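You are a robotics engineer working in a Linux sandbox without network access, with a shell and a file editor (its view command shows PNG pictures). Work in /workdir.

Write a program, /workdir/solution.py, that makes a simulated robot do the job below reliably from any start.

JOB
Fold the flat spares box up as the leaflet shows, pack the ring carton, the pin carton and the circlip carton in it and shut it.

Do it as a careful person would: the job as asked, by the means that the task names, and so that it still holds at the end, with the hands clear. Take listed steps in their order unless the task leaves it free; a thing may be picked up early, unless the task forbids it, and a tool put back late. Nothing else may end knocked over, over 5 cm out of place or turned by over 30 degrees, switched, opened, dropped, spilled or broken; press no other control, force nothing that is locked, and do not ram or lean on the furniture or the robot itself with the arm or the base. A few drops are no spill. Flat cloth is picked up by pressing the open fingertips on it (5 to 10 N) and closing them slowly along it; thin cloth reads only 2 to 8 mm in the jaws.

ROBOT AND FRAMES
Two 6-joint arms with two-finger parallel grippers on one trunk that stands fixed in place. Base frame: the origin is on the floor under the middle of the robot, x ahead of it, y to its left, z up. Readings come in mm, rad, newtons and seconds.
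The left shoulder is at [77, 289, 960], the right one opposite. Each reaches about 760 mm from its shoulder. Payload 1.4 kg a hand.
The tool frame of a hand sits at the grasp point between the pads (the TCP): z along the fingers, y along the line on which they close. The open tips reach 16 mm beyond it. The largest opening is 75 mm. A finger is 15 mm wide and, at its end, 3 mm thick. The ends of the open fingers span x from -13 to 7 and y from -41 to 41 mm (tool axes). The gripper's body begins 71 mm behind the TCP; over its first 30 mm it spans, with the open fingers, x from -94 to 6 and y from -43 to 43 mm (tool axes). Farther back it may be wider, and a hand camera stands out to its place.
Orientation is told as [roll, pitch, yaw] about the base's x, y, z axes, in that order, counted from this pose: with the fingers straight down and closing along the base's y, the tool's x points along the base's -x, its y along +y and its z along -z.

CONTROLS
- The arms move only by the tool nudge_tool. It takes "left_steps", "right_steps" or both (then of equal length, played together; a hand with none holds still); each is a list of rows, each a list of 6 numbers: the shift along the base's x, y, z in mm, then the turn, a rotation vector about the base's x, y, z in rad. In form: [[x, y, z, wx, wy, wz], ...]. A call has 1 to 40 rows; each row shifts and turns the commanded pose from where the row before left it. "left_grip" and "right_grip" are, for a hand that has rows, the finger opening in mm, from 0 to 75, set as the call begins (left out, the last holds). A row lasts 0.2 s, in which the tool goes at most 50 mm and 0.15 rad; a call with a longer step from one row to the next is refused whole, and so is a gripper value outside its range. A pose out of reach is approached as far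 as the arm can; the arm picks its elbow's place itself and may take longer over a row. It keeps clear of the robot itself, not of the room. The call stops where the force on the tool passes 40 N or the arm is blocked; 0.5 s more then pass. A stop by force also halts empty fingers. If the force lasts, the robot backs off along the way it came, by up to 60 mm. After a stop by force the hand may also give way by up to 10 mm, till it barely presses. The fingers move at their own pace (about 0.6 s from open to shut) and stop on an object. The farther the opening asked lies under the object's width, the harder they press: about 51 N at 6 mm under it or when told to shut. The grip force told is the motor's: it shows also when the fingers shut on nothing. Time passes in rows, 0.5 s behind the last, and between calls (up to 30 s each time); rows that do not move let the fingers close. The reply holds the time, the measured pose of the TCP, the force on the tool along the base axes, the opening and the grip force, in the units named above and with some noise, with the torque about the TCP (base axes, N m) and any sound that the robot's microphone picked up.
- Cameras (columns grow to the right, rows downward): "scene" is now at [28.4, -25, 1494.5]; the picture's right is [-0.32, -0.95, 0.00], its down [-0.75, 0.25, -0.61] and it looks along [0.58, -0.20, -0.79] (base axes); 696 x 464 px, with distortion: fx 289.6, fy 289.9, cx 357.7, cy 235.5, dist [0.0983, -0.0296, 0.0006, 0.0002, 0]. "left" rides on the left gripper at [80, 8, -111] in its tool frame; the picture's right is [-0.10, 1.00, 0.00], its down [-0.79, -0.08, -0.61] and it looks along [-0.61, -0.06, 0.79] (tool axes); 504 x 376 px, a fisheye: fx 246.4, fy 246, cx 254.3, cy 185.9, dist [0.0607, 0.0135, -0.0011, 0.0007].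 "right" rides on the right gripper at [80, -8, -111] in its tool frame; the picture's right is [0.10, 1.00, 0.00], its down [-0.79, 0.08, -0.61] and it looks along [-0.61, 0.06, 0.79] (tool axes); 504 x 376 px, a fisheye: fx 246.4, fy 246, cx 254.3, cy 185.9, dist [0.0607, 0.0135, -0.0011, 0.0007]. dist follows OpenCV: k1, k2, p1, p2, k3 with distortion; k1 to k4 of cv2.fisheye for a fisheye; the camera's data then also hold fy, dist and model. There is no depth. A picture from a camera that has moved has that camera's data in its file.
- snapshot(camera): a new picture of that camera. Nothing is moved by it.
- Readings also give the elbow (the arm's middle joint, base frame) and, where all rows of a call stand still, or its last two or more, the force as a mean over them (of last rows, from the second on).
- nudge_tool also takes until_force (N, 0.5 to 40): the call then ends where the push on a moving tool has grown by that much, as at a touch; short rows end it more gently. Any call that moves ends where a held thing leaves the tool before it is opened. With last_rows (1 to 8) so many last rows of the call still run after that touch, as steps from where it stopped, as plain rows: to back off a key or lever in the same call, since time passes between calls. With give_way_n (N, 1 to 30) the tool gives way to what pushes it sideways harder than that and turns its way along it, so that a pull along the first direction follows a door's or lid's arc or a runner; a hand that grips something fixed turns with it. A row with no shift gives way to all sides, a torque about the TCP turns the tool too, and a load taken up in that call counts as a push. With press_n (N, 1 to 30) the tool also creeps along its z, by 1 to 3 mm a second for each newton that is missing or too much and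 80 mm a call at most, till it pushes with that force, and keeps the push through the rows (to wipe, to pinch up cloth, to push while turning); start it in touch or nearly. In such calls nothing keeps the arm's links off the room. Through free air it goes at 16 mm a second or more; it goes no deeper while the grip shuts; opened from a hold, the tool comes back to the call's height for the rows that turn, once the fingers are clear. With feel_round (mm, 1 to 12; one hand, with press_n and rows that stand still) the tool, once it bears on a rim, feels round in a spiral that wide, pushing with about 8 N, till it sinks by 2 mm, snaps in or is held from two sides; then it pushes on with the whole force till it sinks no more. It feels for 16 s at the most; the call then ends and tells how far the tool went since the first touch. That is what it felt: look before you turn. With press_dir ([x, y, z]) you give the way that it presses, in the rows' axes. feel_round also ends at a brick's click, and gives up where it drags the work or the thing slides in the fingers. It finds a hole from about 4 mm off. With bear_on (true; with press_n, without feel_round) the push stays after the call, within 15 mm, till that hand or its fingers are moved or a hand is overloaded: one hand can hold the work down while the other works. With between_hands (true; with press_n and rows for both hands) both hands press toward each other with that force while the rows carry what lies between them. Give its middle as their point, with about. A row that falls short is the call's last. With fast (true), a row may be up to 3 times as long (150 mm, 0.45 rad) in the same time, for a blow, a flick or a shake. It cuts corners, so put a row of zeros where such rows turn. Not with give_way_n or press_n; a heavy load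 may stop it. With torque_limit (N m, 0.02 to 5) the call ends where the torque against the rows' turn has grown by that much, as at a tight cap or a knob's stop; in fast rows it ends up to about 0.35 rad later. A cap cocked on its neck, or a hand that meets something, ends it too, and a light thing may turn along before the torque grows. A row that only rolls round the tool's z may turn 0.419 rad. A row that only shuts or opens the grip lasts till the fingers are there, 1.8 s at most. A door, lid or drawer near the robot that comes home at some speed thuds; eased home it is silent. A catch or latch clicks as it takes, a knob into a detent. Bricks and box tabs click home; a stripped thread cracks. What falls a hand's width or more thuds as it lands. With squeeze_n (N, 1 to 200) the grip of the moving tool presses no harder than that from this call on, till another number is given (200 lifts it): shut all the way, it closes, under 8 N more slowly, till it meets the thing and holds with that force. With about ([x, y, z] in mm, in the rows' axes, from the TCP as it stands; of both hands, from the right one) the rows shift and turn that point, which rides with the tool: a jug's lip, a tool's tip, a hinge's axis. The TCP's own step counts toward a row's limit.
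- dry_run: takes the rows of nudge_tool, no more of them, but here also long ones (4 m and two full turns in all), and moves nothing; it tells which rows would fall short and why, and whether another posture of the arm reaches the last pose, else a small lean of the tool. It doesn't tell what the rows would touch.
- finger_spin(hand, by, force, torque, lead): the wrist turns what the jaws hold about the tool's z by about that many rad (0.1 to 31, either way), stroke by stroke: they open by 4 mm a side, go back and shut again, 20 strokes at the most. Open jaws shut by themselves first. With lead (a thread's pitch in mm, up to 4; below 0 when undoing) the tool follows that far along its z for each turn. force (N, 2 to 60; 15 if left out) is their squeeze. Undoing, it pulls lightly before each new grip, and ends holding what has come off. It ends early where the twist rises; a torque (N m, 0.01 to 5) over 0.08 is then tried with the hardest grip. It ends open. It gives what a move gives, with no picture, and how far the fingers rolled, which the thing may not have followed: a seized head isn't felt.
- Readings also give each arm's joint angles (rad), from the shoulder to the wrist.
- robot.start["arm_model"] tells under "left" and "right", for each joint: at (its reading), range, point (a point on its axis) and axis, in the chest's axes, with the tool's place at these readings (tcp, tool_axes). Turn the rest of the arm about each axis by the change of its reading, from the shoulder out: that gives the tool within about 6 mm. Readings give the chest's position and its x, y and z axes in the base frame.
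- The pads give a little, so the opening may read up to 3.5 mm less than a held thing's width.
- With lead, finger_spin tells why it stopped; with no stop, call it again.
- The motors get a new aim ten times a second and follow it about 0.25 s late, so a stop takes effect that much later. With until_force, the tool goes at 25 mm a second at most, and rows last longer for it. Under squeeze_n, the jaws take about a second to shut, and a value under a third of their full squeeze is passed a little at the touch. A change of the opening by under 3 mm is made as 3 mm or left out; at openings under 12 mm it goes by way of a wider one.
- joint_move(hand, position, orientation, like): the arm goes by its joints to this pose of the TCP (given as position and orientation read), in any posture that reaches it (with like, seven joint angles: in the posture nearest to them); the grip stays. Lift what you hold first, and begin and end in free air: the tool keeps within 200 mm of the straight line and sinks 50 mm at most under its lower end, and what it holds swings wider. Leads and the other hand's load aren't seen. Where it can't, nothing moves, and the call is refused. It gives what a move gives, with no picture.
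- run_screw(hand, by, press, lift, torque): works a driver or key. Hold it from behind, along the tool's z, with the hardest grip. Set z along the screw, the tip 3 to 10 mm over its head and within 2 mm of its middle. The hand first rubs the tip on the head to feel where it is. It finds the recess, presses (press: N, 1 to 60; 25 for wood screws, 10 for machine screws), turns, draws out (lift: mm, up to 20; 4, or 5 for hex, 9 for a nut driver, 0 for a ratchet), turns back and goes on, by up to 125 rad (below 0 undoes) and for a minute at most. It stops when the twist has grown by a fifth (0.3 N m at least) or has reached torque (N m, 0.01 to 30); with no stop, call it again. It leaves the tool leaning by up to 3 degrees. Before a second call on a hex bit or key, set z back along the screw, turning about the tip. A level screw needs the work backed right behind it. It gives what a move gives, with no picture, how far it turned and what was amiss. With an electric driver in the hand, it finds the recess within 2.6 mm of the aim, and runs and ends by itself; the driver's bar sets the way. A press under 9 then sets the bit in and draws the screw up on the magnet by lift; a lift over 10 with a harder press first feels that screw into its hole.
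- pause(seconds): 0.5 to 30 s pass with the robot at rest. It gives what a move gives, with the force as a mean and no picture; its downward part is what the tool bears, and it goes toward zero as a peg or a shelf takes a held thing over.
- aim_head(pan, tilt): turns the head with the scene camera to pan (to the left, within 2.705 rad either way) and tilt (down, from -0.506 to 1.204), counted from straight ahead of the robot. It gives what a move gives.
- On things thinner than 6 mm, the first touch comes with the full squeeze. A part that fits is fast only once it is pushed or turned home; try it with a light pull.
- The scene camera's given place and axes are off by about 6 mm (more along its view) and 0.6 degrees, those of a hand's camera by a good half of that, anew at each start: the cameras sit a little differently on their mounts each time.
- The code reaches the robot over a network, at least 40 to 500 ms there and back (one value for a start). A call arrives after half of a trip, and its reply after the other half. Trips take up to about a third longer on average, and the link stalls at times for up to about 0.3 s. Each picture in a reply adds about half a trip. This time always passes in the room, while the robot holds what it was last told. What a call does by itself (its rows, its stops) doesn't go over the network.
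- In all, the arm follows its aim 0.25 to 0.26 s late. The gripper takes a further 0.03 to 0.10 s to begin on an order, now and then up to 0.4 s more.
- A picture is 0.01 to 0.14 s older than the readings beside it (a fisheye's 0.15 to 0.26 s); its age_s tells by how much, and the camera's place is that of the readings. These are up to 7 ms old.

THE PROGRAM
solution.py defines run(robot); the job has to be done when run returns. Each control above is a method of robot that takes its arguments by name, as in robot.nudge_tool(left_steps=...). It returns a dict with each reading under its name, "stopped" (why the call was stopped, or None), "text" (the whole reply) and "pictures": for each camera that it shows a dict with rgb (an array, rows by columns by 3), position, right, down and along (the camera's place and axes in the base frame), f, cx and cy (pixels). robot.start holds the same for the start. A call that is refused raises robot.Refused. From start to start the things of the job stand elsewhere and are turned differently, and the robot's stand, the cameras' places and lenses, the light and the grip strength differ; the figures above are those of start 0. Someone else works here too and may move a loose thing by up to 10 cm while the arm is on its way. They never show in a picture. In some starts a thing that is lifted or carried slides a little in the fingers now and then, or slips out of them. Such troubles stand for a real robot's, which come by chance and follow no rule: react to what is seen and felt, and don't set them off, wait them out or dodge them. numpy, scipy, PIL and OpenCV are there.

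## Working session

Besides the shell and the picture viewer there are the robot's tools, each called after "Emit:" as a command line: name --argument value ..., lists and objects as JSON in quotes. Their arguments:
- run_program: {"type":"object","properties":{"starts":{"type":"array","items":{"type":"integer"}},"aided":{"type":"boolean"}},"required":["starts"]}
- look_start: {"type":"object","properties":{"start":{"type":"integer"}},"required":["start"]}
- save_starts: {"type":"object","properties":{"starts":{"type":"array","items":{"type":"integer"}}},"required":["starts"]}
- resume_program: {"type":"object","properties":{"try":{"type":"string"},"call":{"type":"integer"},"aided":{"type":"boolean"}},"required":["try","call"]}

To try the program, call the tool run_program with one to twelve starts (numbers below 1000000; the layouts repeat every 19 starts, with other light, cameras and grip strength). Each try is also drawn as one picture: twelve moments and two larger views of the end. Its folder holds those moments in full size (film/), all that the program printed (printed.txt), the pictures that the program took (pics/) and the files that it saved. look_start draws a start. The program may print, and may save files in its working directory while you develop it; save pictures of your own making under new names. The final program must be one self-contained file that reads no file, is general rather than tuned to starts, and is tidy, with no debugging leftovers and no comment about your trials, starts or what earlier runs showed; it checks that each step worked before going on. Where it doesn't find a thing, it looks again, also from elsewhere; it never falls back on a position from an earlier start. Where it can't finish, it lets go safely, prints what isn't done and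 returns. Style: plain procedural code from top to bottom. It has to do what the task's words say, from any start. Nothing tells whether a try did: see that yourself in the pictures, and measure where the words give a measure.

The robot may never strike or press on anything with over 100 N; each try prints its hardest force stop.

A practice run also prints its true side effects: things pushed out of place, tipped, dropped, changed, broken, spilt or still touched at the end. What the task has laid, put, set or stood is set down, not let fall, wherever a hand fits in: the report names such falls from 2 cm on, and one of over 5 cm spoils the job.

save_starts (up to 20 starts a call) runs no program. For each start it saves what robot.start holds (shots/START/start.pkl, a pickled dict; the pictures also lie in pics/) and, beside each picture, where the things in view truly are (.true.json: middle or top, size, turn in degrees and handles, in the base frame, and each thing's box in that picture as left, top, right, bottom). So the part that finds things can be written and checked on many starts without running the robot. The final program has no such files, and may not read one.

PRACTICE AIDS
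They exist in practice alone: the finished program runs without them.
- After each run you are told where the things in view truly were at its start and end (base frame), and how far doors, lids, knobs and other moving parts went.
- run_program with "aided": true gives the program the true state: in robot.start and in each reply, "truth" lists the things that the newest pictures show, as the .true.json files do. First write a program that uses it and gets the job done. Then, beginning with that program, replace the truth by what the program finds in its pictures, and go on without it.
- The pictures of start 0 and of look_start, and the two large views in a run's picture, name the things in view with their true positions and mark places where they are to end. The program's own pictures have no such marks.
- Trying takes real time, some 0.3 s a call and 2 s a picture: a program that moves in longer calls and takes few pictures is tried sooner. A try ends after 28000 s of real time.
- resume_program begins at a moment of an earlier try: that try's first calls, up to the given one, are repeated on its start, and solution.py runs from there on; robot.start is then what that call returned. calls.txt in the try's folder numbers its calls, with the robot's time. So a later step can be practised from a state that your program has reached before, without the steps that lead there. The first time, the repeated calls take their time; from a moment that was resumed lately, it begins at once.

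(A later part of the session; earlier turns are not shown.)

```bash
cd /workdir && cat src/a_base.py src/b_state.py src/e_motion.py
```

```text
"""Folds a flat mailer box, packs three cartons in it and shuts it.

Lengths are in mm and angles in rad unless a name says otherwise. A pose is a
pair (position, rotation matrix) in the robot's base frame. The box frame has
its origin in the middle of the floor panel, u along the creases of the front
and back walls, v toward the lid and w up.
"""
from types import SimpleNamespace

import cv2
import numpy as np
from scipy.spatial.transform import Rotation

HANDS = ("left", "right")
OTHER = {"left": "right", "right": "left"}
EX, EY, EZ = np.eye(3)
DOWN = np.diag([-1.0, 1.0, -1.0])
DEG = np.pi / 180


class Failed(Exception):
    """A step of the job could not be done."""


# ---------------------------------------------------------------- geometry

def unit(v):
    v = np.asarray(v, float)
    return v / np.maximum(np.linalg.norm(v, axis=-1, keepdims=True), 1e-12)


def turn(rotvec):
    return Rotation.from_rotvec(rotvec).as_matrix()


def turn_between(start, end):
    return Rotation.from_matrix(end @ np.swapaxes(start, -1, -2)).as_rotvec()


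def spin(axis, angle):
    """Rotation matrices about base axis 0, 1 or 2."""
    angle = np.asarray(angle, float)
    i, j = (axis + 1) % 3, (axis + 2) % 3
    m = np.zeros(angle.shape + (3, 3))
    m[..., axis, axis] = 1
    m[..., i, i] = m[..., j, j] = np.cos(angle)
    m[..., j, i] = np.sin(angle)
    m[..., i, j] = -np.sin(angle)
    return m


def place(pose, points):
    return np.asarray(points, float) @ pose[1].T + pose[0]


def local(pose, points):
    return (np.asarray(points, float) - pose[0]) @ pose[1]


def turned(rot, points):
    return np.einsum("...ij,nj->...ni", rot, points)


def heading_of(way):
    return np.arctan2(way[1], way[0])


def between(table, at):
    """Rows of a table at fractional indices."""
    return np.stack([np.interp(at, np.arange(len(table)), column) for column in table.T], -1)


def wrap(angle):
    return (angle + np.pi) % (2 * np.pi) - np.pi


def project(lens, pose, points):
    """Pixels of base-frame points for a camera at pose."""
    q = local(pose, points)
    d = lens["dist"]
    if lens["model"] == "fisheye":
        r = np.hypot(q[..., 0], q[..., 1])
        angle = np.minimum(np.arctan2(r, q[..., 2]), 1.9)
        t = angle ** 2
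        scale = angle * (1 + t * (d[0] + t * (d[1] + t * (d[2] + t * d[3])))) / np.maximum(r, 1e-9)
        x, y = q[..., 0] * scale, q[..., 1] * scale
    else:
        depth = np.maximum(q[..., 2], 1.0)
        a, b = q[..., 0] / depth, q[..., 1] / depth
        t = np.minimum(a * a + b * b, 3.0)
        k = 1 + t * (d[0] + t * (d[1] + t * d[4]))
        x = a * k + 2 * d[2] * a * b + d[3] * (t + 2 * a * a)
        y = b * k + 2 * d[3] * a * b + d[2] * (t + 2 * b * b)
    return np.stack([lens["f"] * x + lens["cx"], lens["fy"] * y + lens["cy"]], -1)


def told_pose(picture):
    u, _, vt = np.linalg.svd(np.array([picture[k] for k in ("right", "down", "along")], float).T)
    return np.array(picture["position"], float), u @ vt


# ---------------------------------------------------------------- the arms

ARM_BASE = {"left": np.array([60.0, 300.0, 960.0]), "right": np.array([60.0, -300.0, 960.0])}
SHOULDER, UPPER_ARM, WRIST_DROP = 20.0, 264.0, 74.0
FOREARM = np.array([245.0, 0.0, 60.0])
WRIST_IN_TOOL = np.array([-44.0, 0.0, -166.3])
JOINT_LOW = np.array([-2.5, -1.536, 0.035, -1.536, -1.536, -2.059])
JOINT_HIGH = np.array([2.5, 2.059, 3.054, 1.536, 1.536, 2.059])
LINK_MASS = np.array([1.3, 0.95, 0.45, 0.4, 0.75])


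def chain(hand, q):
    """Tool position and rotation, and a point on and the axis of each joint."""
    q = np.asarray(q, float)
    yaw = spin(2, q[..., 0])
    fore = q[..., 1] + q[..., 2] - np.pi / 2
    pitch = yaw @ spin(1, fore + q[..., 3] - np.pi / 2)
    side = pitch @ spin(0, q[..., 4])
    rot = side @ spin(2, q[..., 5]) @ DOWN
    shoulder = ARM_BASE[hand] + yaw[..., 0] * SHOULDER
    elbow = shoulder + (yaw @ spin(1, q[..., 1]))[..., 2] * UPPER_ARM
    knuckle = elbow + yaw @ spin(1, fore) @ FOREARM
    wrist = knuckle - pitch[..., 2] * WRIST_DROP
    points = np.stack([ARM_BASE[hand] + 0 * wrist, shoulder, elbow, knuckle, wrist, wrist], -2)
    axes = np.stack([yaw[..., 2], yaw[..., 1], yaw[..., 1], yaw[..., 1], pitch[..., 0], side[..., 2]], -2)
    return wrist - rot @ WRIST_IN_TOOL, rot, points, axes


def solve_joints(hand, position, rot):
    """Joint angles for tool poses, and how far (rad) they stay inside their ranges."""
    wrist = position + rot @ WRIST_IN_TOOL - ARM_BASE[hand]
    q0 = np.arctan2(wrist[..., 1], wrist[..., 0])
    m = spin(2, -q0) @ rot @ DOWN
    q4 = -np.arcsin(np.clip(m[..., 1, 2], -1, 1))
    pitch = np.arctan2(m[..., 0, 2], m[..., 2, 2])
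    q5 = np.arctan2(m[..., 1, 0], m[..., 1, 1])
    r = np.hypot(wrist[..., 0], wrist[..., 1]) - SHOULDER + WRIST_DROP * np.sin(pitch)
    z = wrist[..., 2] + WRIST_DROP * np.cos(pitch)
    fore = np.linalg.norm(FOREARM)
    cos_bend = (r * r + z * z - UPPER_ARM ** 2 - fore ** 2) / (2 * UPPER_ARM * fore)
    bend = np.arccos(np.clip(cos_bend, -1, 1))
    q1 = np.arctan2(r, z) - np.arctan2(fore * np.sin(bend), UPPER_ARM + fore * np.cos(bend))
    q2 = bend + np.arctan2(FOREARM[2], FOREARM[0])
    q = np.stack([q0, q1, q2, pitch - q1 - q2 + np.pi, q4, q5], -1)
    room = np.minimum(q - JOINT_LOW, JOINT_HIGH - q).min(-1)
    return q, np.minimum(room, bend - 0.2 - np.maximum(cos_bend - 1, 0) * 3)


def gravity_load(hand, q):
    """Rough torque (N m) of the arm's weight about each joint."""
    tool, _, points, axes = chain(hand, q)
    ends = np.concatenate([points[..., 1:5, :], (0.75 * points[..., 5, :] + 0.25 * tool)[..., None, :],
                           (0.45 * points[..., 5, :] + 0.55 * tool)[..., None, :]], -2)
    middles = (ends[..., :-1, :] + ends[..., 1:, :]) / 2
    lever = middles[..., None, :, :] - points[..., :, None, :]
    carried = np.arange(1, 6)[None, :] >= np.arange(6)[:, None]
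    moment = (lever * (carried * LINK_MASS)[..., None]).sum(-2)
    return -9.81e-3 * (moment[..., 1] * axes[..., 0] - moment[..., 0] * axes[..., 1])


def twist_matrix(points, axes, at):
    """Shift and turn of the point at for a unit turn about each axis."""
    return np.vstack([np.cross(axes, at - points).T, axes.T])


# The hand, in tool axes. A finger is a claw: rows give z, its x from and to, and its thickness.
FINGER = np.array([[16, -5, 6, 2.5], [8, -11, 6.7, 3.5], [0, -18, 7.3, 6], [-10, -27, 8, 8.5], [-22, -37, 9, 12],
                   [-40, -55, 10.5, 19], [-50, -75, 11.5, 24], [-62, -94, 12, 25]])
TIP = np.array([0.5, 0.0, 16.0])


def finger_points(opening, side):
    z = np.array([16, 12, 8, 4, 0, -5, -10, -16, -22, -28, -34, -40, -45, -50, -56, -62.0])
    back, front, thick = (np.interp(-z, -FINGER[:, 0], FINGER[:, k]) for k in (1, 2, 3))
    return np.array([[x, side * (opening / 2 + y), z[i]] for i in range(len(z))
                     for x in np.linspace(back[i], front[i], 2 + int((front[i] - back[i]) / 25))
                     for y in (0, thick[i])])


def grid_points(xs, ys, zs):
    return np.stack(np.meshgrid(xs, ys, zs), -1).reshape(-1, 3).astype(float)


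PALM = grid_points(np.linspace(-94, 15, 5), np.linspace(-48, 48, 5), [-63, -92])
BARREL = np.array([[-44 + 32 * np.cos(a), 32 * np.sin(a), z]
                   for a in np.arange(8) * np.pi / 4 for z in (-120, -160, -195)])
CAMERA_BODY = np.vstack([grid_points([68, 108], [-25, 25], [-102, -142]), grid_points([15, 40], [-6, 6], [-120])])


def hand_parts(opening):
    return [finger_points(opening, 1), finger_points(opening, -1), PALM, BARREL, CAMERA_BODY]


# ---------------------------------------------------------------- the box

HALF_CARD = 1.5
WALL_U, WALL_V, WALL_H = 96.5, 71.5, 48.1


def mirrored(half):
    return half + [(-u, v) for u, v in half[::-1]]


def box_panels():
    """Name, parent, a point of its crease, the way it extends from there, and its flat outline."""
    panels = [("floor", None, (0, 0), (0, 0), mirrored([(96.5, -71.5), (96.5, 71.5)]))]
    for s, tag in ((-1, "-"), (1, "+")):
        side = [(96.5, -68.3), (144.6, -68.3), (144.6, 68.3), (96.5, 68.3)]
        front = [(99.8, -68.3), (99.8, -126.8), (132, -126.8), (142.7, -107), (142.7, -68.3)]
        back = [(99.8, 68.3), (142.4, 68.3), (142.4, 105), (132.2, 124), (99.8, 124)]
        panels += [("side" + tag, "floor", (s * 96.5, 0), (s, 0), [(s * u, v) for u, v in side]),
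                   ("front ear" + tag, "side" + tag, (0, -68.3), (0, -1), [(s * u, v) for u, v in front]),
                   ("back ear" + tag, "side" + tag, (0, 68.3), (0, 1), [(s * u, v) for u, v in back])]
    panels += [("front", "floor", (0, -71.5), (0, -1), mirrored([(97.8, -119.6), (97.8, -71.5)])),
               ("rim", "front", (0, -119.6), (0, -1), mirrored([(94, -126.6), (94, -119.6)])),
               ("inner", "rim", (0, -126.6), (0, -1), mirrored([(91, -170.6), (94, -126.6)])),
               ("back", "floor", (0, 71.5), (0, 1), mirrored([(96, 71.5), (96, 119.6)])),
               ("lid", "back", (0, 119.6), (0, 1), mirrored([(92, 119.6), (92, 252.6)])),
               ("flap", "lid", (0, 252.6), (0, 1), mirrored([(86, 252.6), (75.5, 292)]))]
    wing = [(92, 127), (104, 130.5), (112, 138.3), (122, 152.3), (131.4, 171), (131.4, 231), (92, 245)]
    for s, tag in ((-1, "-"), (1, "+")):
        panels.append(("wing" + tag, "lid", (s * 92, 0), (s, 0), [(s * u, v) for u, v in wing]))
    names = [p[0] for p in panels]
    made = []
    for name, parent, point, way, outline in panels:
        corners = np.array(outline, float)
        ahead = np.roll(corners, -1, 0) - corners
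        normals = unit(ahead[:, ::-1] * [1, -1])
        normals *= np.sign(((corners - corners.mean(0)) * normals).sum(1))[:, None]
        index = len(made)
        made.append(SimpleNamespace(
            name=name, parent=names.index(parent) if parent else -1, point=np.array([*point, 0.0]),
            way=np.array([*way, 0.0]), axis=np.cross([*way, 0.0], EZ), corners=corners, normals=normals,
            limits=(corners * normals).sum(1),
            line=(made[names.index(parent)].line + [index]) if parent else []))
    return made


PANELS = box_panels()
INDEX = {p.name: i for i, p in enumerate(PANELS)}
TAG = {-1: "-", 1: "+"}
FRONT_PANELS = ("front", "rim", "inner", "front ear-", "front ear+")
LOCKED_PANELS = FRONT_PANELS + ("side-", "side+")
MOVED_BY = np.array([[k in p.line for k in range(1, len(PANELS))] for p in PANELS])


def panel_poses(box, folds):
    """Pose of every panel's flat coordinates; folds has the crease angle of each panel but the floor."""
    poses = [box]
    for panel, angle in zip(PANELS[1:], folds):
        rot = turn(panel.axis * angle)
        parent = poses[panel.parent]
        poses.append((place(parent, panel.point - rot @ panel.point), parent[1] @ rot))
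    return poses


def outside(panel, flat_points):
    """How far points of a panel's plane lie outside its outline (below 0: inside)."""
    beyond = panel.normals @ flat_points[..., :2].reshape(-1, 2).T - panel.limits[:, None]
    return beyond.max(0).reshape(flat_points.shape[:-1])


def panel_distance(panel, pose, points):
    q = local(pose, points)
    return np.sqrt(np.maximum(outside(panel, q), 0) ** 2 + q[..., 2] ** 2) - HALF_CARD


def ray_depths(poses, eye, points, grow=0.0):
    """For each panel, where the rays from eye meet it, as a share of the way to points."""
    depths = np.full((len(PANELS), len(points)), np.inf)
    for k, (panel, pose) in enumerate(zip(PANELS, poses)):
        start = local(pose, eye)
        way = (points - eye) @ pose[1]
        share = -start[2] / np.where(np.abs(way[:, 2]) < 1e-9, 1e-9, way[:, 2])
        hit = (share > 0) & (outside(panel, start + way * share[:, None]) < grow)
        depths[k, hit] = share[hit]
    return depths


def outline_samples(step=5.0):
    """Points on the panels' edges: panel, place, outward normal, and whether the edge is a crease."""
    rows = []
    for k, panel in enumerate(PANELS):
        for a, b, normal in zip(panel.corners, np.roll(panel.corners, -1, 0), panel.normals):
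            length = np.linalg.norm(b - a)
            beyond = (a + b) / 2 + 0.5 * normal
            own = k > 0 and outside(PANELS[panel.parent], beyond) < 0
            if any(c.parent == k and outside(c, beyond) < 0 for c in PANELS) or length < 9:
                continue
            for s in np.linspace(3, length - 3, max(2, int(length / step))):
                p = a + (b - a) * s / length
                if panel.name == "inner" and normal[1] < -0.9:
                    if min(abs(abs(p[0]) - 35.5), abs(abs(p[0]) - 68.5)) < 3:
                        continue
                    p = p - [0, 3.1 * (35.5 < abs(p[0]) < 68.5)]
                rows.append([k, *p, 0, *normal, 0, own])
    rows = np.array(rows)
    return SimpleNamespace(panel=rows[:, 0].astype(int), at=rows[:, 1:4], normal=rows[:, 4:7], crease=rows[:, 7] > 0)


EDGES = outline_samples()

# ---------------------------------------------------------------- what is known
# One Kalman filter holds the box's pose, its crease angles, the head camera's error and, for each
# arm, the errors that lie between its motors' readings and its true hand and camera.

FOLDS, HEAD = slice(6, 20), slice(20, 26)
STAND = [0, 1, 5]  # the box's x, y and yaw
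JOINT_TERMS = 7
ARM_SPREAD = np.concatenate([
    [.015, .015, .015, .04, .04, .04], [.002, .002, .002, .003, .003, .003], [.008] * 6, [.008] * 6,
    [0, .001, .002, .01, .02, .02], [.002, .001, .001, .002, .002, .003], [0, 0, 0, .003, .003, .003],
    [3, 3, 3, .006, .006, .006], [2.5, 2.5, 2.5, .005, .005, .005]]) + 1e-6
ARM = {hand: slice(26 + i * len(ARM_SPREAD), 26 + (i + 1) * len(ARM_SPREAD)) for i, hand in enumerate(HANDS)}
HOME_JOINTS = np.array([0.0, 0.5, 1.6, 0.8, 0.0, 0.0])
TABLE_GUESS = 740.0
JOINT_LAG = np.array([.007, .006, .016, .016, .014, .013])
LAG_PER_LOAD = np.array([0, .0019, 0, .003, 0, 0])
JOINT_STIFFNESS = np.array([80.0, 80.0, 80.0, 10.0, 10.0, 10.0])  # N m per rad between aim and reading
JOINT_FLEX = np.array([.0006, .0006, .0012, .008, .009, .009])     # rad per N m between reading and link


def told_tool(reply, hand):
    rot = Rotation.from_euler("xyz", reply[hand + "_orientation"]).as_matrix() @ DOWN
    return np.array(reply[hand + "_position"], float), rot


def new_job(robot):
    start = robot.start
    spread = np.concatenate([[1, 1, 15, 1e-4, 1e-4, 1e-2], [1e-3] * 14, [4, 4, 6, .008, .008, .008],
                             ARM_SPREAD, ARM_SPREAD])
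    job = SimpleNamespace(robot=robot, x=np.zeros(len(spread)), cov=np.diag(spread ** 2), arms={}, reply=start,
                          cartons={}, packed={}, leaflet=(np.array([3000.0, 0, 0]), np.eye(3)), table=None,
                          footing=None,
                          clicks=0, locked=False, random=np.random.default_rng(0), variety=0.0, tried=[])
    job.x[2] = TABLE_GUESS + HALF_CARD
    for hand in HANDS:
        tool = told_tool(start, hand)
        camera = told_pose(start["pictures"][hand])
< truncated lines 341-378 >
def expect(job, name, angle, spread):
    """Tells the filter that a crease has been moved."""
    i = FOLDS.start + INDEX[name] - 1
    job.x[i] = angle
    job.cov[i, :] = job.cov[:, i] = 0
    job.cov[i, i] = spread ** 2


def crease_spreads(job):
    return np.sqrt(np.diag(job.cov)[FOLDS])


def doubt(job, creases, spread):
    """Tells the filter that creases (panel indices) may have given, but for those that the tabs have locked."""
    i = [FOLDS.start + k - 1 for k in creases if not (job.locked and PANELS[k].name in LOCKED_PANELS)]
    job.cov[i, i] += spread ** 2


def loosen(job, shift=0.0, folds=0.0):
    """Tells the filter that the box may have slid and its bent creases may have crept."""
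    job.cov[STAND, STAND] += (shift * np.array([1, 1, 1 / 120])) ** 2
    doubt(job, 1 + np.flatnonzero(np.abs(job.x[FOLDS]) > 3 * DEG), folds)


def twin(job):
    """A copy of the job whose filter may be changed freely."""
    return SimpleNamespace(**{**vars(job), "x": job.x.copy(), "cov": job.cov.copy()})


def joint_terms(hand, q, way):
    """What each joint's error is made of: a constant, a wandering rest, runout, sag and play."""
    load = gravity_load(hand, q)
    one = np.ones_like(load)
    return np.stack([one, one, np.sin(q - HOME_JOINTS), np.cos(q - HOME_JOINTS) - 1,
                     load - [0, 7, 5, 0.4, 0, 0], way * one, np.tanh(load / 0.05)], -2)


def arm_errors(job, hand):
    values = job.x[ARM[hand]].reshape(-1, 6)
    return values[:JOINT_TERMS], values[JOINT_TERMS], values[JOINT_TERMS + 1]


def true_chain(job, hand, q, way):
    joints, foot, _ = arm_errors(job, hand)
    position, rot, points, axes = chain(hand, q + (joint_terms(hand, q, way) * joints).sum(-2))
    lean = (ARM_BASE[hand] + foot[:3], turn(foot[3:]))
    return (place(lean, position - ARM_BASE[hand]), lean[1] @ rot,
            place(lean, points - ARM_BASE[hand]), axes @ lean[1].T)


def joint_lag(job, hand, q):
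    """How far each joint stays behind its aim through friction."""
    return (JOINT_LAG + LAG_PER_LOAD * np.abs(gravity_load(hand, q))) * job.arms[hand].lag_scale


def joint_strain(job, hand):
    """The torque (N m) with which each joint pushes, beyond what friction explains."""
    arm = job.arms[hand]
    lag = 1.2 * joint_lag(job, hand, arm.q)
    return JOINT_STIFFNESS * (arm.aim - arm.q - np.clip(arm.aim - arm.q, -lag, lag))


def tool_pose(job, hand):
    arm = job.arms[hand]
    return true_chain(job, hand, arm.q - JOINT_FLEX * joint_strain(job, hand), arm.way)[:2]


def tip_place(job, hand, tip=TIP):
    return place(tool_pose(job, hand), tip)


def motor_joints(job, hand, position, rot):
    """The joint readings at which the true hand has these poses, and their room to the joints' ends."""
    joints, foot, _ = arm_errors(job, hand)
    lean = (ARM_BASE[hand] + foot[:3], turn(foot[3:]))
    true, room = solve_joints(hand, local(lean, position) + ARM_BASE[hand], lean[1].T @ rot)
    q = true - joints[0]
    q = true - (joint_terms(hand, q, 0.0) * joints).sum(-2)
    slack = np.minimum(np.minimum(q - JOINT_LOW, JOINT_HIGH - q).min(-1), q[..., 2] - 0.44)
    return q, np.where(room < -0.1, room, slack)


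def camera_mount(job, hand):
    mount, error = job.arms[hand].mount, arm_errors(job, hand)[2]
    return mount[0] + error[:3], turn(error[3:]) @ mount[1]


def camera_state(job, name, picture):
    """The camera's true pose, and how a change of the filter's state shifts and turns it."""
    told = told_pose(picture)
    slope = np.zeros((6, len(job.x)))
    if name == "scene":
        error = job.x[HEAD]
        slope[:, HEAD] = np.kron(np.eye(2), told[1])
        return (place(told, error[:3]), told[1] @ turn(error[3:])), slope
    arm = job.arms[name]
    rot = told[1] @ arm.mount[1].T
    q = solve_joints(name, told[0] - rot @ arm.mount[0], rot)[0]
    position, rot, points, axes = true_chain(job, name, q, arm.way)
    mount = camera_mount(job, name)
    eye = place((position, rot), mount[0])
    twist = twist_matrix(points, axes, eye)
    foot = np.hstack([np.eye(6)[:, :3], twist_matrix(ARM_BASE[name], np.eye(3), eye)])
    slope[:, ARM[name]] = np.hstack([twist * term for term in joint_terms(name, q, arm.way)]
                                    + [foot, np.kron(np.eye(2), rot)])
    return (eye, rot @ mount[1]), slope


def absorb(job, slope, prior, change, posterior):
    """Takes into the filter what a fit found out about the quantities slope @ state."""
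    gain = np.linalg.solve(prior, slope @ job.cov).T
    job.x = job.x + gain @ change
    job.cov = job.cov - gain @ (prior - posterior) @ gain.T
    job.cov = (job.cov + job.cov.T) / 2


def take_reply(job, reply):
    job.reply = reply
    job.clicks += sum(line.count("click") for line in reply["text"].splitlines() if line.startswith("heard"))
    for hand in HANDS:
        arm = job.arms[hand]
        q = solve_joints(hand, *told_tool(reply, hand))[0]
        keep = np.exp(-np.linalg.norm(q - arm.q) ** 1.5 / 0.8)
        i = np.arange(6, 12) + ARM[hand].start
        job.x[i] *= keep
        job.cov[i, :] *= keep
        job.cov[:, i] *= keep
        job.cov[i, i] += (1 - keep ** 2) * ARM_SPREAD[6:12] ** 2
        arm.q, arm.opening = q, reply[hand + "_grip_width"]


def arm_shapes(job, hand):
    """Point clouds whose hulls cover the hand and the arm's links."""
    arm = job.arms[hand]
    position, rot, points, axes = true_chain(job, hand, arm.q, arm.way)
    ball = unit(grid_points([-1, 0, 1], [-1, 0, 1], [-1, 0, 1]))
    links = [np.concatenate([a + (b - a) * s + ball * radius for s in np.linspace(0, 1, 4)])
             for a, b, radius in ((points[0] - [0, 0, 60], points[1], 60), (points[1], points[2], 58),
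                                  (points[2], points[3], 62), (points[3], points[4], 62),
                                  (points[4], points[4] + 80 * axes[4], 38))]
    return [place((position, rot), part) for part in hand_parts(arm.opening)] + links


# ---------------------------------------------------------------- moving

ROW_SHIFT, ROW_TURN = 46.0, 0.14
MOST_LEAD = 84.0  # how far the motors' aim may lie beyond the hand before the arm counts as blocked


def lead_size(leads):
    """A lead counts for more if it is upward."""
    return np.linalg.norm(leads + 20 * EZ, axis=-1)


def lead_joints(job, hand, path):
    """Aims that make the joints follow path in spite of their friction, and the way each last went."""
    arm = job.arms[hand]
    lag = joint_lag(job, hand, path)
    play = arm_errors(job, hand)[0][5]
    before, way = arm.q + play * arm.way - JOINT_FLEX * joint_strain(job, hand), arm.way.copy()
    aims = []
    for q, dead in zip(path, lag):
        way = np.clip(way + (q - before) / 0.0015, -1, 1)
        aims.append(q + way * (dead - play))
        before = q
    return np.array(aims), way


def rows_for(hand, aims):
    """Splits each step between aims so that no row is too long. Returns the number of rows for each step."""
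    position, rot = chain(hand, aims)[:2]
    shift = np.linalg.norm(np.diff(position, axis=0), axis=1)
    angle = np.linalg.norm(turn_between(rot[:-1], rot[1:]), axis=1)
    return np.maximum(np.ceil(np.maximum(shift / ROW_SHIFT, angle / ROW_TURN) * 1.04), 1).astype(int)


def send(job, aims, grips=None, rest=0, **options):
    """Plays joint aims (the same number for each hand named). Returns why it stopped early, or None."""
    aims = {hand: np.vstack([job.arms[hand].aim, a, np.repeat(a[-1:], rest, 0)]) for hand, a in aims.items()}
    parts = np.max([rows_for(hand, a) for hand, a in aims.items()], 0)
    times = np.r_[0, np.concatenate([k + np.arange(1, n + 1) / n for k, n in enumerate(parts)])]
    for first in range(0, len(times) - 1, 40):
        call = dict(options)
        for hand in aims:
            some = between(aims[hand], times[first:first + 41])
            position, rot = chain(hand, some)[:2]
            rows = np.hstack([np.diff(position, axis=0), turn_between(rot[:-1], rot[1:])])
            call[hand + "_steps"] = rows.round(6).tolist()
            if first == 0 and grips and grips.get(hand) is not None:
                call[hand + "_grip"] = float(grips[hand])
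            job.arms[hand].aim = some[-1]
        reply = job.robot.nudge_tool(**call)
        take_reply(job, reply)
        if reply["stopped"] or "out of reach" in reply["text"]:
            for hand in aims:
                job.arms[hand].aim, job.arms[hand].lost = job.arms[hand].q.copy(), 0.03
            return reply["stopped"] or "out of reach"
    return None


def within_lead(hand, q, aims, offsets, most=MOST_LEAD):
    """The aims with as much of the offsets as keeps them near enough to the joints q."""
    shares = np.linspace(1, 0, 26)[:, None, None]
    sizes = lead_size(chain(hand, aims + shares * offsets)[0] - chain(hand, q)[0])
    return aims + shares[np.argmax((sizes < most) | (shares[..., 0] == 0), 0), 0] * offsets


def follow(job, paths, grips=None, rest=0, free=False, pushes=None, beside=None, surge=0, **options):
    """Moves true hands through poses, one for each row. With free, nothing touches them at the end.

    Till the last rows, the pushes may take a lead that is greater by surge.
    """
    aims, ways, starts = dict(beside or {}), {}, {}
    for hand, (positions, rots) in paths.items():
        q, room = motor_joints(job, hand, positions, rots)
        if room.min() < -0.03:
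            raise Failed(f"the {hand} hand cannot reach where it is needed")
        aims[hand], ways[hand] = lead_joints(job, hand, q)
        if pushes and hand in pushes:
            most = MOST_LEAD + surge * np.clip(np.arange(len(q))[::-1] / 3, 0, 1)
            aims[hand] = within_lead(hand, q, aims[hand], push_offset(hand, q, pushes[hand]), most)
        aims[hand] = np.clip(aims[hand], JOINT_LOW + 0.005, JOINT_HIGH - 0.005)
        starts[hand] = np.vstack([job.arms[hand].q, q])
    stopped = send(job, aims, grips, rest, **options)
    for hand in paths:
        job.arms[hand].way = ways[hand]
        if free and not stopped:
            learn_lag(job, hand, starts[hand])
    return stopped


def learn_lag(job, hand, path):
    """After a free move, corrects the aim that the robot is thought to hold, by where the joints came to rest."""
    arm = job.arms[hand]
    went = np.array([(path[-1] - path[k]) * arm.way for k in range(max(len(path) - 4, 0), len(path) - 1)]).max(0)
    clear = went > 0.006 + 2 * (arm.lost > 0.01) * JOINT_LAG
    lag = joint_lag(job, hand, arm.q)
    miss = (arm.aim - arm.q - arm.way * lag) * clear
    gain = arm.lost ** 2 / (arm.lost ** 2 + 0.003 ** 2)
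    arm.aim = arm.aim - gain * miss
    arm.lag_scale = np.clip(arm.lag_scale + 0.08 * (1 - gain) * miss * arm.way / lag, 0.6, 1.6)
    arm.lost = np.hypot(np.sqrt(1 - gain * clear) * arm.lost, 0.0005)


def push_offset(hand, q, pushes):
    """How far beyond q the joints have to be aimed for the fingertips to press with these forces (N).

    Three more columns, if there are any, give a moment (N mm).
    """
    pushes = np.asarray(pushes, float)[..., None, :]
    position, rot, points, axes = chain(hand, q)
    torques = (np.cross(axes, (position + rot @ TIP)[..., None, :] - points) * pushes[..., :3]).sum(-1)
    if pushes.shape[-1] > 3:
        torques = torques + (axes * pushes[..., 3:]).sum(-1)
    return torques / 1000 * (1 / JOINT_STIFFNESS + JOINT_FLEX)


def line(start, end, step=25.0, tip=TIP, rows=None):
    """Poses from start (left out) to end that move the point tip along a straight line."""
    a, b = place(start, tip), place(end, tip)
    rotvec = turn_between(start[1], end[1])
    rows = rows or int(max(np.linalg.norm(b - a) / step, np.linalg.norm(rotvec) / min(step / 220, 0.11))) + 1
    share = np.arange(1, rows + 1)[:, None] / rows
    rots = turn(share * rotvec) @ start[1]
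    return a + share * (b - a) - rots @ tip, rots


def at_tip(point, rot, tip=TIP):
    return np.asarray(point, float) - rot @ tip, rot


def joined(*paths):
    return np.concatenate([p[0] for p in paths]), np.concatenate([p[1] for p in paths])


def settle(job, hand, pose, tip=TIP, within=1.2, tries=4):
    """Corrects a free hand till the point tip is where pose puts it."""
    for _ in range(tries):
        if np.linalg.norm(tip_place(job, hand, tip) - place(pose, tip)) < within:
            break
        follow(job, {hand: line(tool_pose(job, hand), pose, tip=tip, rows=1)}, free=True)


def slide(job, hand, pose, step=25.0, grip=None, tip=TIP, free=True, **options):
    return follow(job, {hand: line(tool_pose(job, hand), pose, step, tip)}, {hand: grip}, free=free, **options)


def through(job, hand, points, rot, tip, forces=None, brace=None, **options):
    """Takes the tool's point tip through points, one for each row, while the holding hand bears the forces brace."""
    points = np.asarray(points, float)
    path = (points - rot @ tip, np.broadcast_to(rot, (len(points), 3, 3)))
    helper, beside = job.arms[OTHER[hand]], {}
    if brace is not None and helper.holds is not None:
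        offsets = push_offset(OTHER[hand], helper.q, np.asarray(brace) * [-0.6, -0.6, 0])
        beside[OTHER[hand]] = within_lead(OTHER[hand], helper.q, helper.hold_aim, offsets, MOST_LEAD + 15)
    if follow(job, {hand: path}, pushes=None if forces is None else {hand: np.asarray(forces)}, beside=beside, **options):
        raise Failed(f"the {hand} hand was stopped at the box")


def wait(job, seconds):
    take_reply(job, job.robot.pause(seconds=seconds))


def shut_jaws(job, hand, squeeze):
    """Grips with a squeeze (N). Returns the opening."""
    arm = job.arms[hand]
    arm.gripping = True
    send(job, {hand: arm.aim[None]}, {hand: 0}, rest=8, squeeze_n=squeeze)
    return arm.opening


def open_jaws(job, hand, opening):
    arm = job.arms[hand]
    for _ in range(3):
        send(job, {hand: arm.aim[None]}, {hand: opening}, rest=2, squeeze_n=200)
        if arm.opening > opening - 6:
            arm.gripping, arm.load = False, None
            return
    raise Failed(f"the {hand} hand does not open")


def tool_choices(toward, tilts, leans, twists, sift=True):
    """Rotations whose fingertips tilt toward a heading and lean across it (degrees)."""
    tilt, lean, twist = grid_points(tilts, leans, twists).T * DEG
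    rots = spin(2, toward) @ spin(1, -tilt) @ spin(0, lean) @ spin(2, twist) @ DOWN
    return rots[rots[:, 2, 2] < -0.62] if sift else rots


def hand_rotation(heading, lean, lean_heading=None):
    """The fingers' tips lean toward lean_heading; upright, the camera looks toward heading."""
    lean_heading = heading if lean_heading is None else lean_heading
    return spin(2, lean_heading) @ spin(1, -np.asarray(lean)) @ spin(2, heading - np.asarray(lean_heading)) @ DOWN


def bearing(hand, point):
    return heading_of(point[:2] - ARM_BASE[hand][:2])


def park_pose(hand):
    side = np.sign(ARM_BASE[hand][1])
    return np.array([310.0, side * 380, 1040.0]), hand_rotation(side * 0.3, 0.33)
```

```bash
cd /workdir && sed -n 296,303p src/a_base.py; sed -n 1,36p src/b_state.py; cat src/k_walls.py
```

```text
                    p = p - [0, 3.1 * (35.5 < abs(p[0]) < 68.5)]
                rows.append([k, *p, 0, *normal, 0, own])
    rows = np.array(rows)
    return SimpleNamespace(panel=rows[:, 0].astype(int), at=rows[:, 1:4], normal=rows[:, 4:7], crease=rows[:, 7] > 0)


EDGES = outline_samples()

# ---------------------------------------------------------------- what is known
# One Kalman filter holds the box's pose, its crease angles, the head camera's error and, for each
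# arm, the errors that lie between its motors' readings and its true hand and camera.

FOLDS, HEAD = slice(6, 20), slice(20, 26)
STAND = [0, 1, 5]  # the box's x, y and yaw
JOINT_TERMS = 7
ARM_SPREAD = np.concatenate([
    [.015, .015, .015, .04, .04, .04], [.002, .002, .002, .003, .003, .003], [.008] * 6, [.008] * 6,
    [0, .001, .002, .01, .02, .02], [.002, .001, .001, .002, .002, .003], [0, 0, 0, .003, .003, .003],
    [3, 3, 3, .006, .006, .006], [2.5, 2.5, 2.5, .005, .005, .005]]) + 1e-6
ARM = {hand: slice(26 + i * len(ARM_SPREAD), 26 + (i + 1) * len(ARM_SPREAD)) for i, hand in enumerate(HANDS)}
HOME_JOINTS = np.array([0.0, 0.5, 1.6, 0.8, 0.0, 0.0])
TABLE_GUESS = 740.0
JOINT_LAG = np.array([.007, .006, .016, .016, .014, .013])
LAG_PER_LOAD = np.array([0, .0019, 0, .003, 0, 0])
JOINT_STIFFNESS = np.array([80.0, 80.0, 80.0, 10.0, 10.0, 10.0])  # N m per rad between aim and reading
JOINT_FLEX = np.array([.0006, .0006, .0012, .008, .009, .009])     # rad per N m between reading and link


def told_tool(reply, hand):
    rot = Rotation.from_euler("xyz", reply[hand + "_orientation"]).as_matrix() @ DOWN
    return np.array(reply[hand + "_position"], float), rot


def new_job(robot):
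    start = robot.start
    spread = np.concatenate([[1, 1, 15, 1e-4, 1e-4, 1e-2], [1e-3] * 14, [4, 4, 6, .008, .008, .008],
                             ARM_SPREAD, ARM_SPREAD])
    job = SimpleNamespace(robot=robot, x=np.zeros(len(spread)), cov=np.diag(spread ** 2), arms={}, reply=start,
                          cartons={}, packed={}, leaflet=(np.array([3000.0, 0, 0]), np.eye(3)), table=None,
                          footing=None,
                          clicks=0, locked=False, random=np.random.default_rng(0), variety=0.0, tried=[])
    job.x[2] = TABLE_GUESS + HALF_CARD
    for hand in HANDS:
        tool = told_tool(start, hand)
# ---------------------------------------------------------------- walls and ears

FLAT_STANDS = [(420, 50, 0)]  # x, y and yaw (degrees) at which the hands get at the flat box well


def pry_move(crease, panel, spots, tops, attempt):
    """tops are the tilts (degrees) to which the hand may go, the best first."""
    return SimpleNamespace(planner=plan_pry, player=pry_edge, liked=FLAT_STANDS, fair=3.3, crease=crease, panel=panel,
                           spots=np.array(spots, float), tops=np.array(tops) * DEG, squeeze=(9, 8, 12)[attempt % 3])


def lift_move(crease, panel, spots, rise, giving=None, stride=10):
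    return SimpleNamespace(planner=plan_lift, player=lift_edge, liked=FLAT_STANDS, fair=3.5, support="floor",
                           crease=crease, panel=panel, spots=np.array(spots, float), rise=rise * DEG,
                           giving=giving or {}, stride=stride)


def stroke_move(panel, keys, pushes, spots, depth, by_tip=0, stride=24, thrust=0, extra=1.2, back=0.25, rise=0):
    """keys are the crease angles that the stroke passes, pushes the forces there."""
    return SimpleNamespace(planner=plan_stroke, player=play_stroke, liked=FLAT_STANDS, fair=3.5, support="floor",
                           panel=panel, keys=keys, pushes=pushes, spots=np.array(spots, float),
                           outward=np.sign(spots[0][0]) * EX, depth=depth, by_tip=by_tip, stride=stride,
                           thrust=thrust, extra=extra, back=back, rise=rise)


def side_move(job, s, attempt=0):
    name = "side" + TAG[s]
    now, spots = fold(job, name), [(s * 144.6, v) for v in (0, -45, 45)]
    if now < 3 * DEG:
        return pry_move(name, name, [(s * 144.6, v) for v in (0, -35, 35)], [36, 24], attempt)
    if now < 28 * DEG:
        return lift_move(name, name, spots, 68)
    return stroke_move(name, [{name: now}, {name: 134 * DEG}], [3, 3.4], spots, 11, stride=18, thrust=1, extra=2.2, rise=35)


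def raise_sides(job):
    for s in sorted(TAG, key=lambda s: plan_pry(job, side_move(job, s)).total):
        name, misses = "side" + TAG[s], 0
        while fold(job, name) < 70 * DEG:
            if misses > 7:
                raise Failed("a side wall does not stand up")
            before = fold(job, name)
            try_move(job, side_move(job, s, misses), misses)
            misses += fold(job, name) < before + 5 * DEG


def ear_move(job, end, s, attempt):
    name, wall = end + " ear" + TAG[s], "side" + TAG[s]
    now, upright = fold(job, name), fold(job, wall)
    keys = [{name: now, wall: upright},
            {name: now + 20 * DEG, wall: max(upright, 88 * DEG) if now < 40 * DEG else upright},
            {name: max(90 * DEG, now + 25 * DEG), wall: upright},
            {name: min(132 + 10 * attempt, 150) * DEG, wall: upright - 5 * DEG}]
    return stroke_move(name, keys, [0.9] * 4, [(s * 141, 114.3 * (1 if end == "back" else -1))], 27, by_tip=3, back=0.3)


def fold_ears(job):
    for end in ("front", "back"):
        for s in TAG:
            for attempt in range(6):
                if fold(job, end + " ear" + TAG[s]) > 65 * DEG:
                    break
                try_move(job, ear_move(job, end, s, attempt), attempt)
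            else:
                raise Failed("an ear does not stay folded in")
    for s in TAG:
        name = "side" + TAG[s]
        if fold(job, name) < 72 * DEG:
            spots = [(s * 144.6, v) for v in (0, -30, 30)]
            try_move(job, stroke_move(name, [{name: fold(job, name)}, {name: 92 * DEG}], [1, 1.5], spots, 11, extra=1), 0)


def front_edge_height(job):
    return place(present_panels(job)[INDEX["inner"]], [0, -170.6, 0])[2] - job.x[2]


def front_move(job, attempt):
    spots = [(u, -170.6) for u in (0, -15, 15)]
    if front_edge_height(job) > 3:
        return lift_move("front", "inner", spots, 76 - 0.8 * fold(job, "front") / DEG)
    if attempt % 4 == 3:
        return lift_move("front", "inner", spots, 36)
    return pry_move("rim", "inner", spots, [30, 22], attempt)


def raise_front(job):
    misses = 0
    while fold(job, "front") < 24 * DEG:
        if misses > 9:
            raise Failed("the front wall does not come up")
        before = front_edge_height(job)
        try_move(job, front_move(job, misses), misses)
        misses += front_edge_height(job) < before + 3


# ---------------------------------------------------------------- rolling the inner wall over

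ROLL_OPENING = 66.0


def roll_track(job, stages, sizes, u):
    """The track on which a fingertip curls the inner front wall over."""
    poses = [stage[INDEX["inner"]] for stage in stages]
    normals = np.array([pose[1][:, 2] for pose in poses])
    points = np.array([place(pose, [u, -158, -HALF_CARD]) for pose in poses])
    back = np.clip(normals @ box_pose(job.x)[1][:, 1], 0, 1)[:, None]
    return SimpleNamespace(points=points - normals * back * (2.5 + 3 * back ** 4), normals=normals,
                           forces=sizes[:, None] * normals, steering=0.1)


def plan_roll(job, move):
    inward = box_pose(job.x)[1][:, 1]
    stages, sizes = stroke_stages(job, move, 6)
    choices = tool_choices(heading_of(inward), [0], np.arange(-45, 46, 7.5), [90, 270], False)
    tips = lowest_point(choices) * [1, 0, 1] + np.sign(choices[:, :, 1] @ inward)[:, None] * EY * ROLL_OPENING / 2
    tips[np.abs(choices[:, 2, 0]) < 0.01, 0] = TIP[0]
    options = []
    for u in (0, -12, 12):
        track = roll_track(job, stages, sizes, u)
        points = np.vstack([track.points, in_box(job, [[u, -32, 52], [u, -46, 6]])])
        forces = np.vstack([track.forces, -14 * EZ, -4 * EZ])
        rots = np.repeat(choices[:, None], len(points), 1)
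        positions = points - np.einsum("nkij,nj->nki", rots, tips)
        for hand in HANDS:
            rated = path_costs(job, hand, positions, rots, ROLL_OPENING, stages, forces, ["inner", "rim"], FINGER_SIDE != 0)
            rated.costs += 3 * (1 + choices[rated.keep, 2, 2]) + 0.01 * abs(u)
            options += [SimpleNamespace(hand=hand, cost=rated.costs[i], balls=rated.balls[i], aimed=rated.aimed[i],
                                        rot=choices[rated.keep[i]], tip=tips[rated.keep[i]], at=u,
                                        points=track.points, forces=track.forces) for i in best_few(rated, 5)]
    return pair_up(job, options, "floor", stages)


def box_tip(job, plan):
    return local(box_pose(job.x), tip_place(job, plan.hand, plan.tip))


def lean_on(job, plan, point, force, rows=5):
    """Takes the plan's tip to a point, while its push changes to force (both in the box frame)."""
    forces = np.linspace(plan.force, box_pose(job.x)[1] @ force, rows + 1)[1:]
    points = np.linspace(tip_place(job, plan.hand, plan.tip), in_box(job, point), rows + 1)[1:]
    plan.force = forces[-1]
    through(job, plan.hand, points, plan.rot, plan.tip, forces, forces)


def capture_ears(job, plan):
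    """Eases and presses the inner wall by turns till it has drawn the side walls in and slips past the ears."""
    for _ in range(8):
        if box_tip(job, plan)[2] < 42:
            return
        lean_on(job, plan, [plan.at, -41, box_tip(job, plan)[2] + 4], [0, 0, 0])
        wait(job, 1)
        lean_on(job, plan, [plan.at, -39, min(box_tip(job, plan)[2], 56) - 3], [0, -3, -14])
        for _ in range(3):
            if box_tip(job, plan)[2] > 42:
                wait(job, 4)
    raise Failed("the inner wall does not go down")


def pinch_rolled(job, plan):
    """Shuts the jaws on the feet of the inner and the front wall. Tells whether they have come together."""
    hand, arm, middle = plan.hand, job.arms[plan.hand], plan.tip * [1, 0, 1]
    lean_on(job, plan, [plan.at, -46, 4], [0, -4, -5])
    lean_on(job, plan, [plan.at, -46, 3], [0, -4, -4])
    arm.gripping = True
    for opening, squeeze in ((30, 20), (0, 20), (0, 35), (0, 50), (0, 50), (0, 50)):
        path = line(tool_pose(job, hand), at_tip(in_box(job, [plan.at, -68, 3]), plan.rot, middle), tip=middle, rows=5)
        follow(job, {hand: path}, {hand: opening}, rest=3, pushes={hand: -(3 if squeeze < 40 else 1) * EZ}, squeeze_n=squeeze)
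        if arm.opening < 13:
            return arm.opening > 5
    return False


def roll_over(job, move, plan):
    """Curls the inner wall over with one finger of the open hand, and pinches it against the front wall."""
    hand, rot, tip = plan.hand, plan.rot, plan.tip
    take_hold(job, plan)
    behind = plan.points[0] - 12 * unit(plan.forces[0] * [1, 1, 0])
    travel(job, hand, at_tip(behind + 20 * EZ, rot, tip), ROLL_OPENING)
    glance(job, hand)
    move.keys[0] = {name: fold(job, name) for name in move.keys[0]}
    track = roll_track(job, *stroke_stages(job, move, 30), plan.at)
    inward = box_pose(job.x)[1][:, 1]
    through(job, hand, [track.points[0] - a * inward + b * EZ for a, b in ((14, 10), (12, 0), (5, 0), (0, 0))], rot, tip)
    for name, angle in (("front", 55), ("rim", 45), ("inner", 25)):
        expect(job, name, angle * DEG, 25 * DEG)
    plan.force = push_along(job, plan, track, 14, 1, 16)[1]
    capture_ears(job, plan)
    if not pinch_rolled(job, plan):
        open_jaws(job, hand, WIDE)
        raise Failed("the inner wall was not caught")
    for name, angle in (("front", 90), ("rim", 78), ("inner", 101), ("side-", 88.5), ("side+", 88.5),
                        ("front ear-", 90), ("front ear+", 90)):
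        expect(job, name, angle * DEG, 2 * DEG)
    stand_off(job, hand, 68)
    press_tabs(job, hand, rot)


def press_tabs(job, hand, rot):
    """Presses on the rim till both tabs have clicked home."""
    plan = SimpleNamespace(hand=hand, rot=rot, tip=lowest_point(rot), force=np.zeros(3))
    slide(job, hand, at_tip(in_box(job, [0, -67, 72]), rot, plan.tip), 12, grip=0, tip=plan.tip, rest=2)
    glance(job, hand)
    for u in (0, -25, 25):
        lean_on(job, plan, [u, -67.5, 62], [0, 0, 0])
        lean_on(job, plan, [u, -67.5, 56], [0, 0, 0], 2)
        for force in (3, 8, 14, 20):
            lean_on(job, plan, [u, -67.5, 50], [0, 0, -force])
            if job.clicks >= 2 and force > 3:
                break
        lean_on(job, plan, [u, -67.5, 52], [0, 0, 0])
        lean_on(job, plan, [u, -67.5, 72], [0, 0, 0])
        if job.clicks >= 2:
            break
    glance(job, hand)
    job.locked = job.clicks >= 2 and fold(job, "front") > 84 * DEG


def roll_move(job):
    names = ("front", "rim", "inner")
    keys = [{name: fold(job, name) for name in names}]
    keys += [{name: max(angle * DEG, fold(job, name)) for name, angle in zip(names, angles)}
             for angles in ((90, 6, 5), (94, 30, 14), (94, 58, 20))]
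    return SimpleNamespace(planner=plan_roll, player=roll_over, liked=FLAT_STANDS, fair=3.5, panel="inner", keys=keys,
                           pushes=[0.5, 2.3, 4.5, 6])


def lock_front(job):
    job.clicks = 0
    for attempt in range(5):
        raise_front(job)
        try_move(job, roll_move(job), attempt)
        if job.locked:
            return
    raise Failed("the inner wall's tabs have not clicked home")


def back_ear_move(job, s):
    name = "back ear" + TAG[s]
    keys = [{name: fold(job, name)}, {name: 110 * DEG}, {name: 155 * DEG}]
    return stroke_move(name, keys, [0.4, 0.9, 1], [(s * 141, 110.3)], 20, back=0.2)


def square_back_ears(job):
    for s in TAG:
        for attempt in range(2):
            if fold(job, "back ear" + TAG[s]) < 84 * DEG:
                try_move(job, back_ear_move(job, s), attempt)
```

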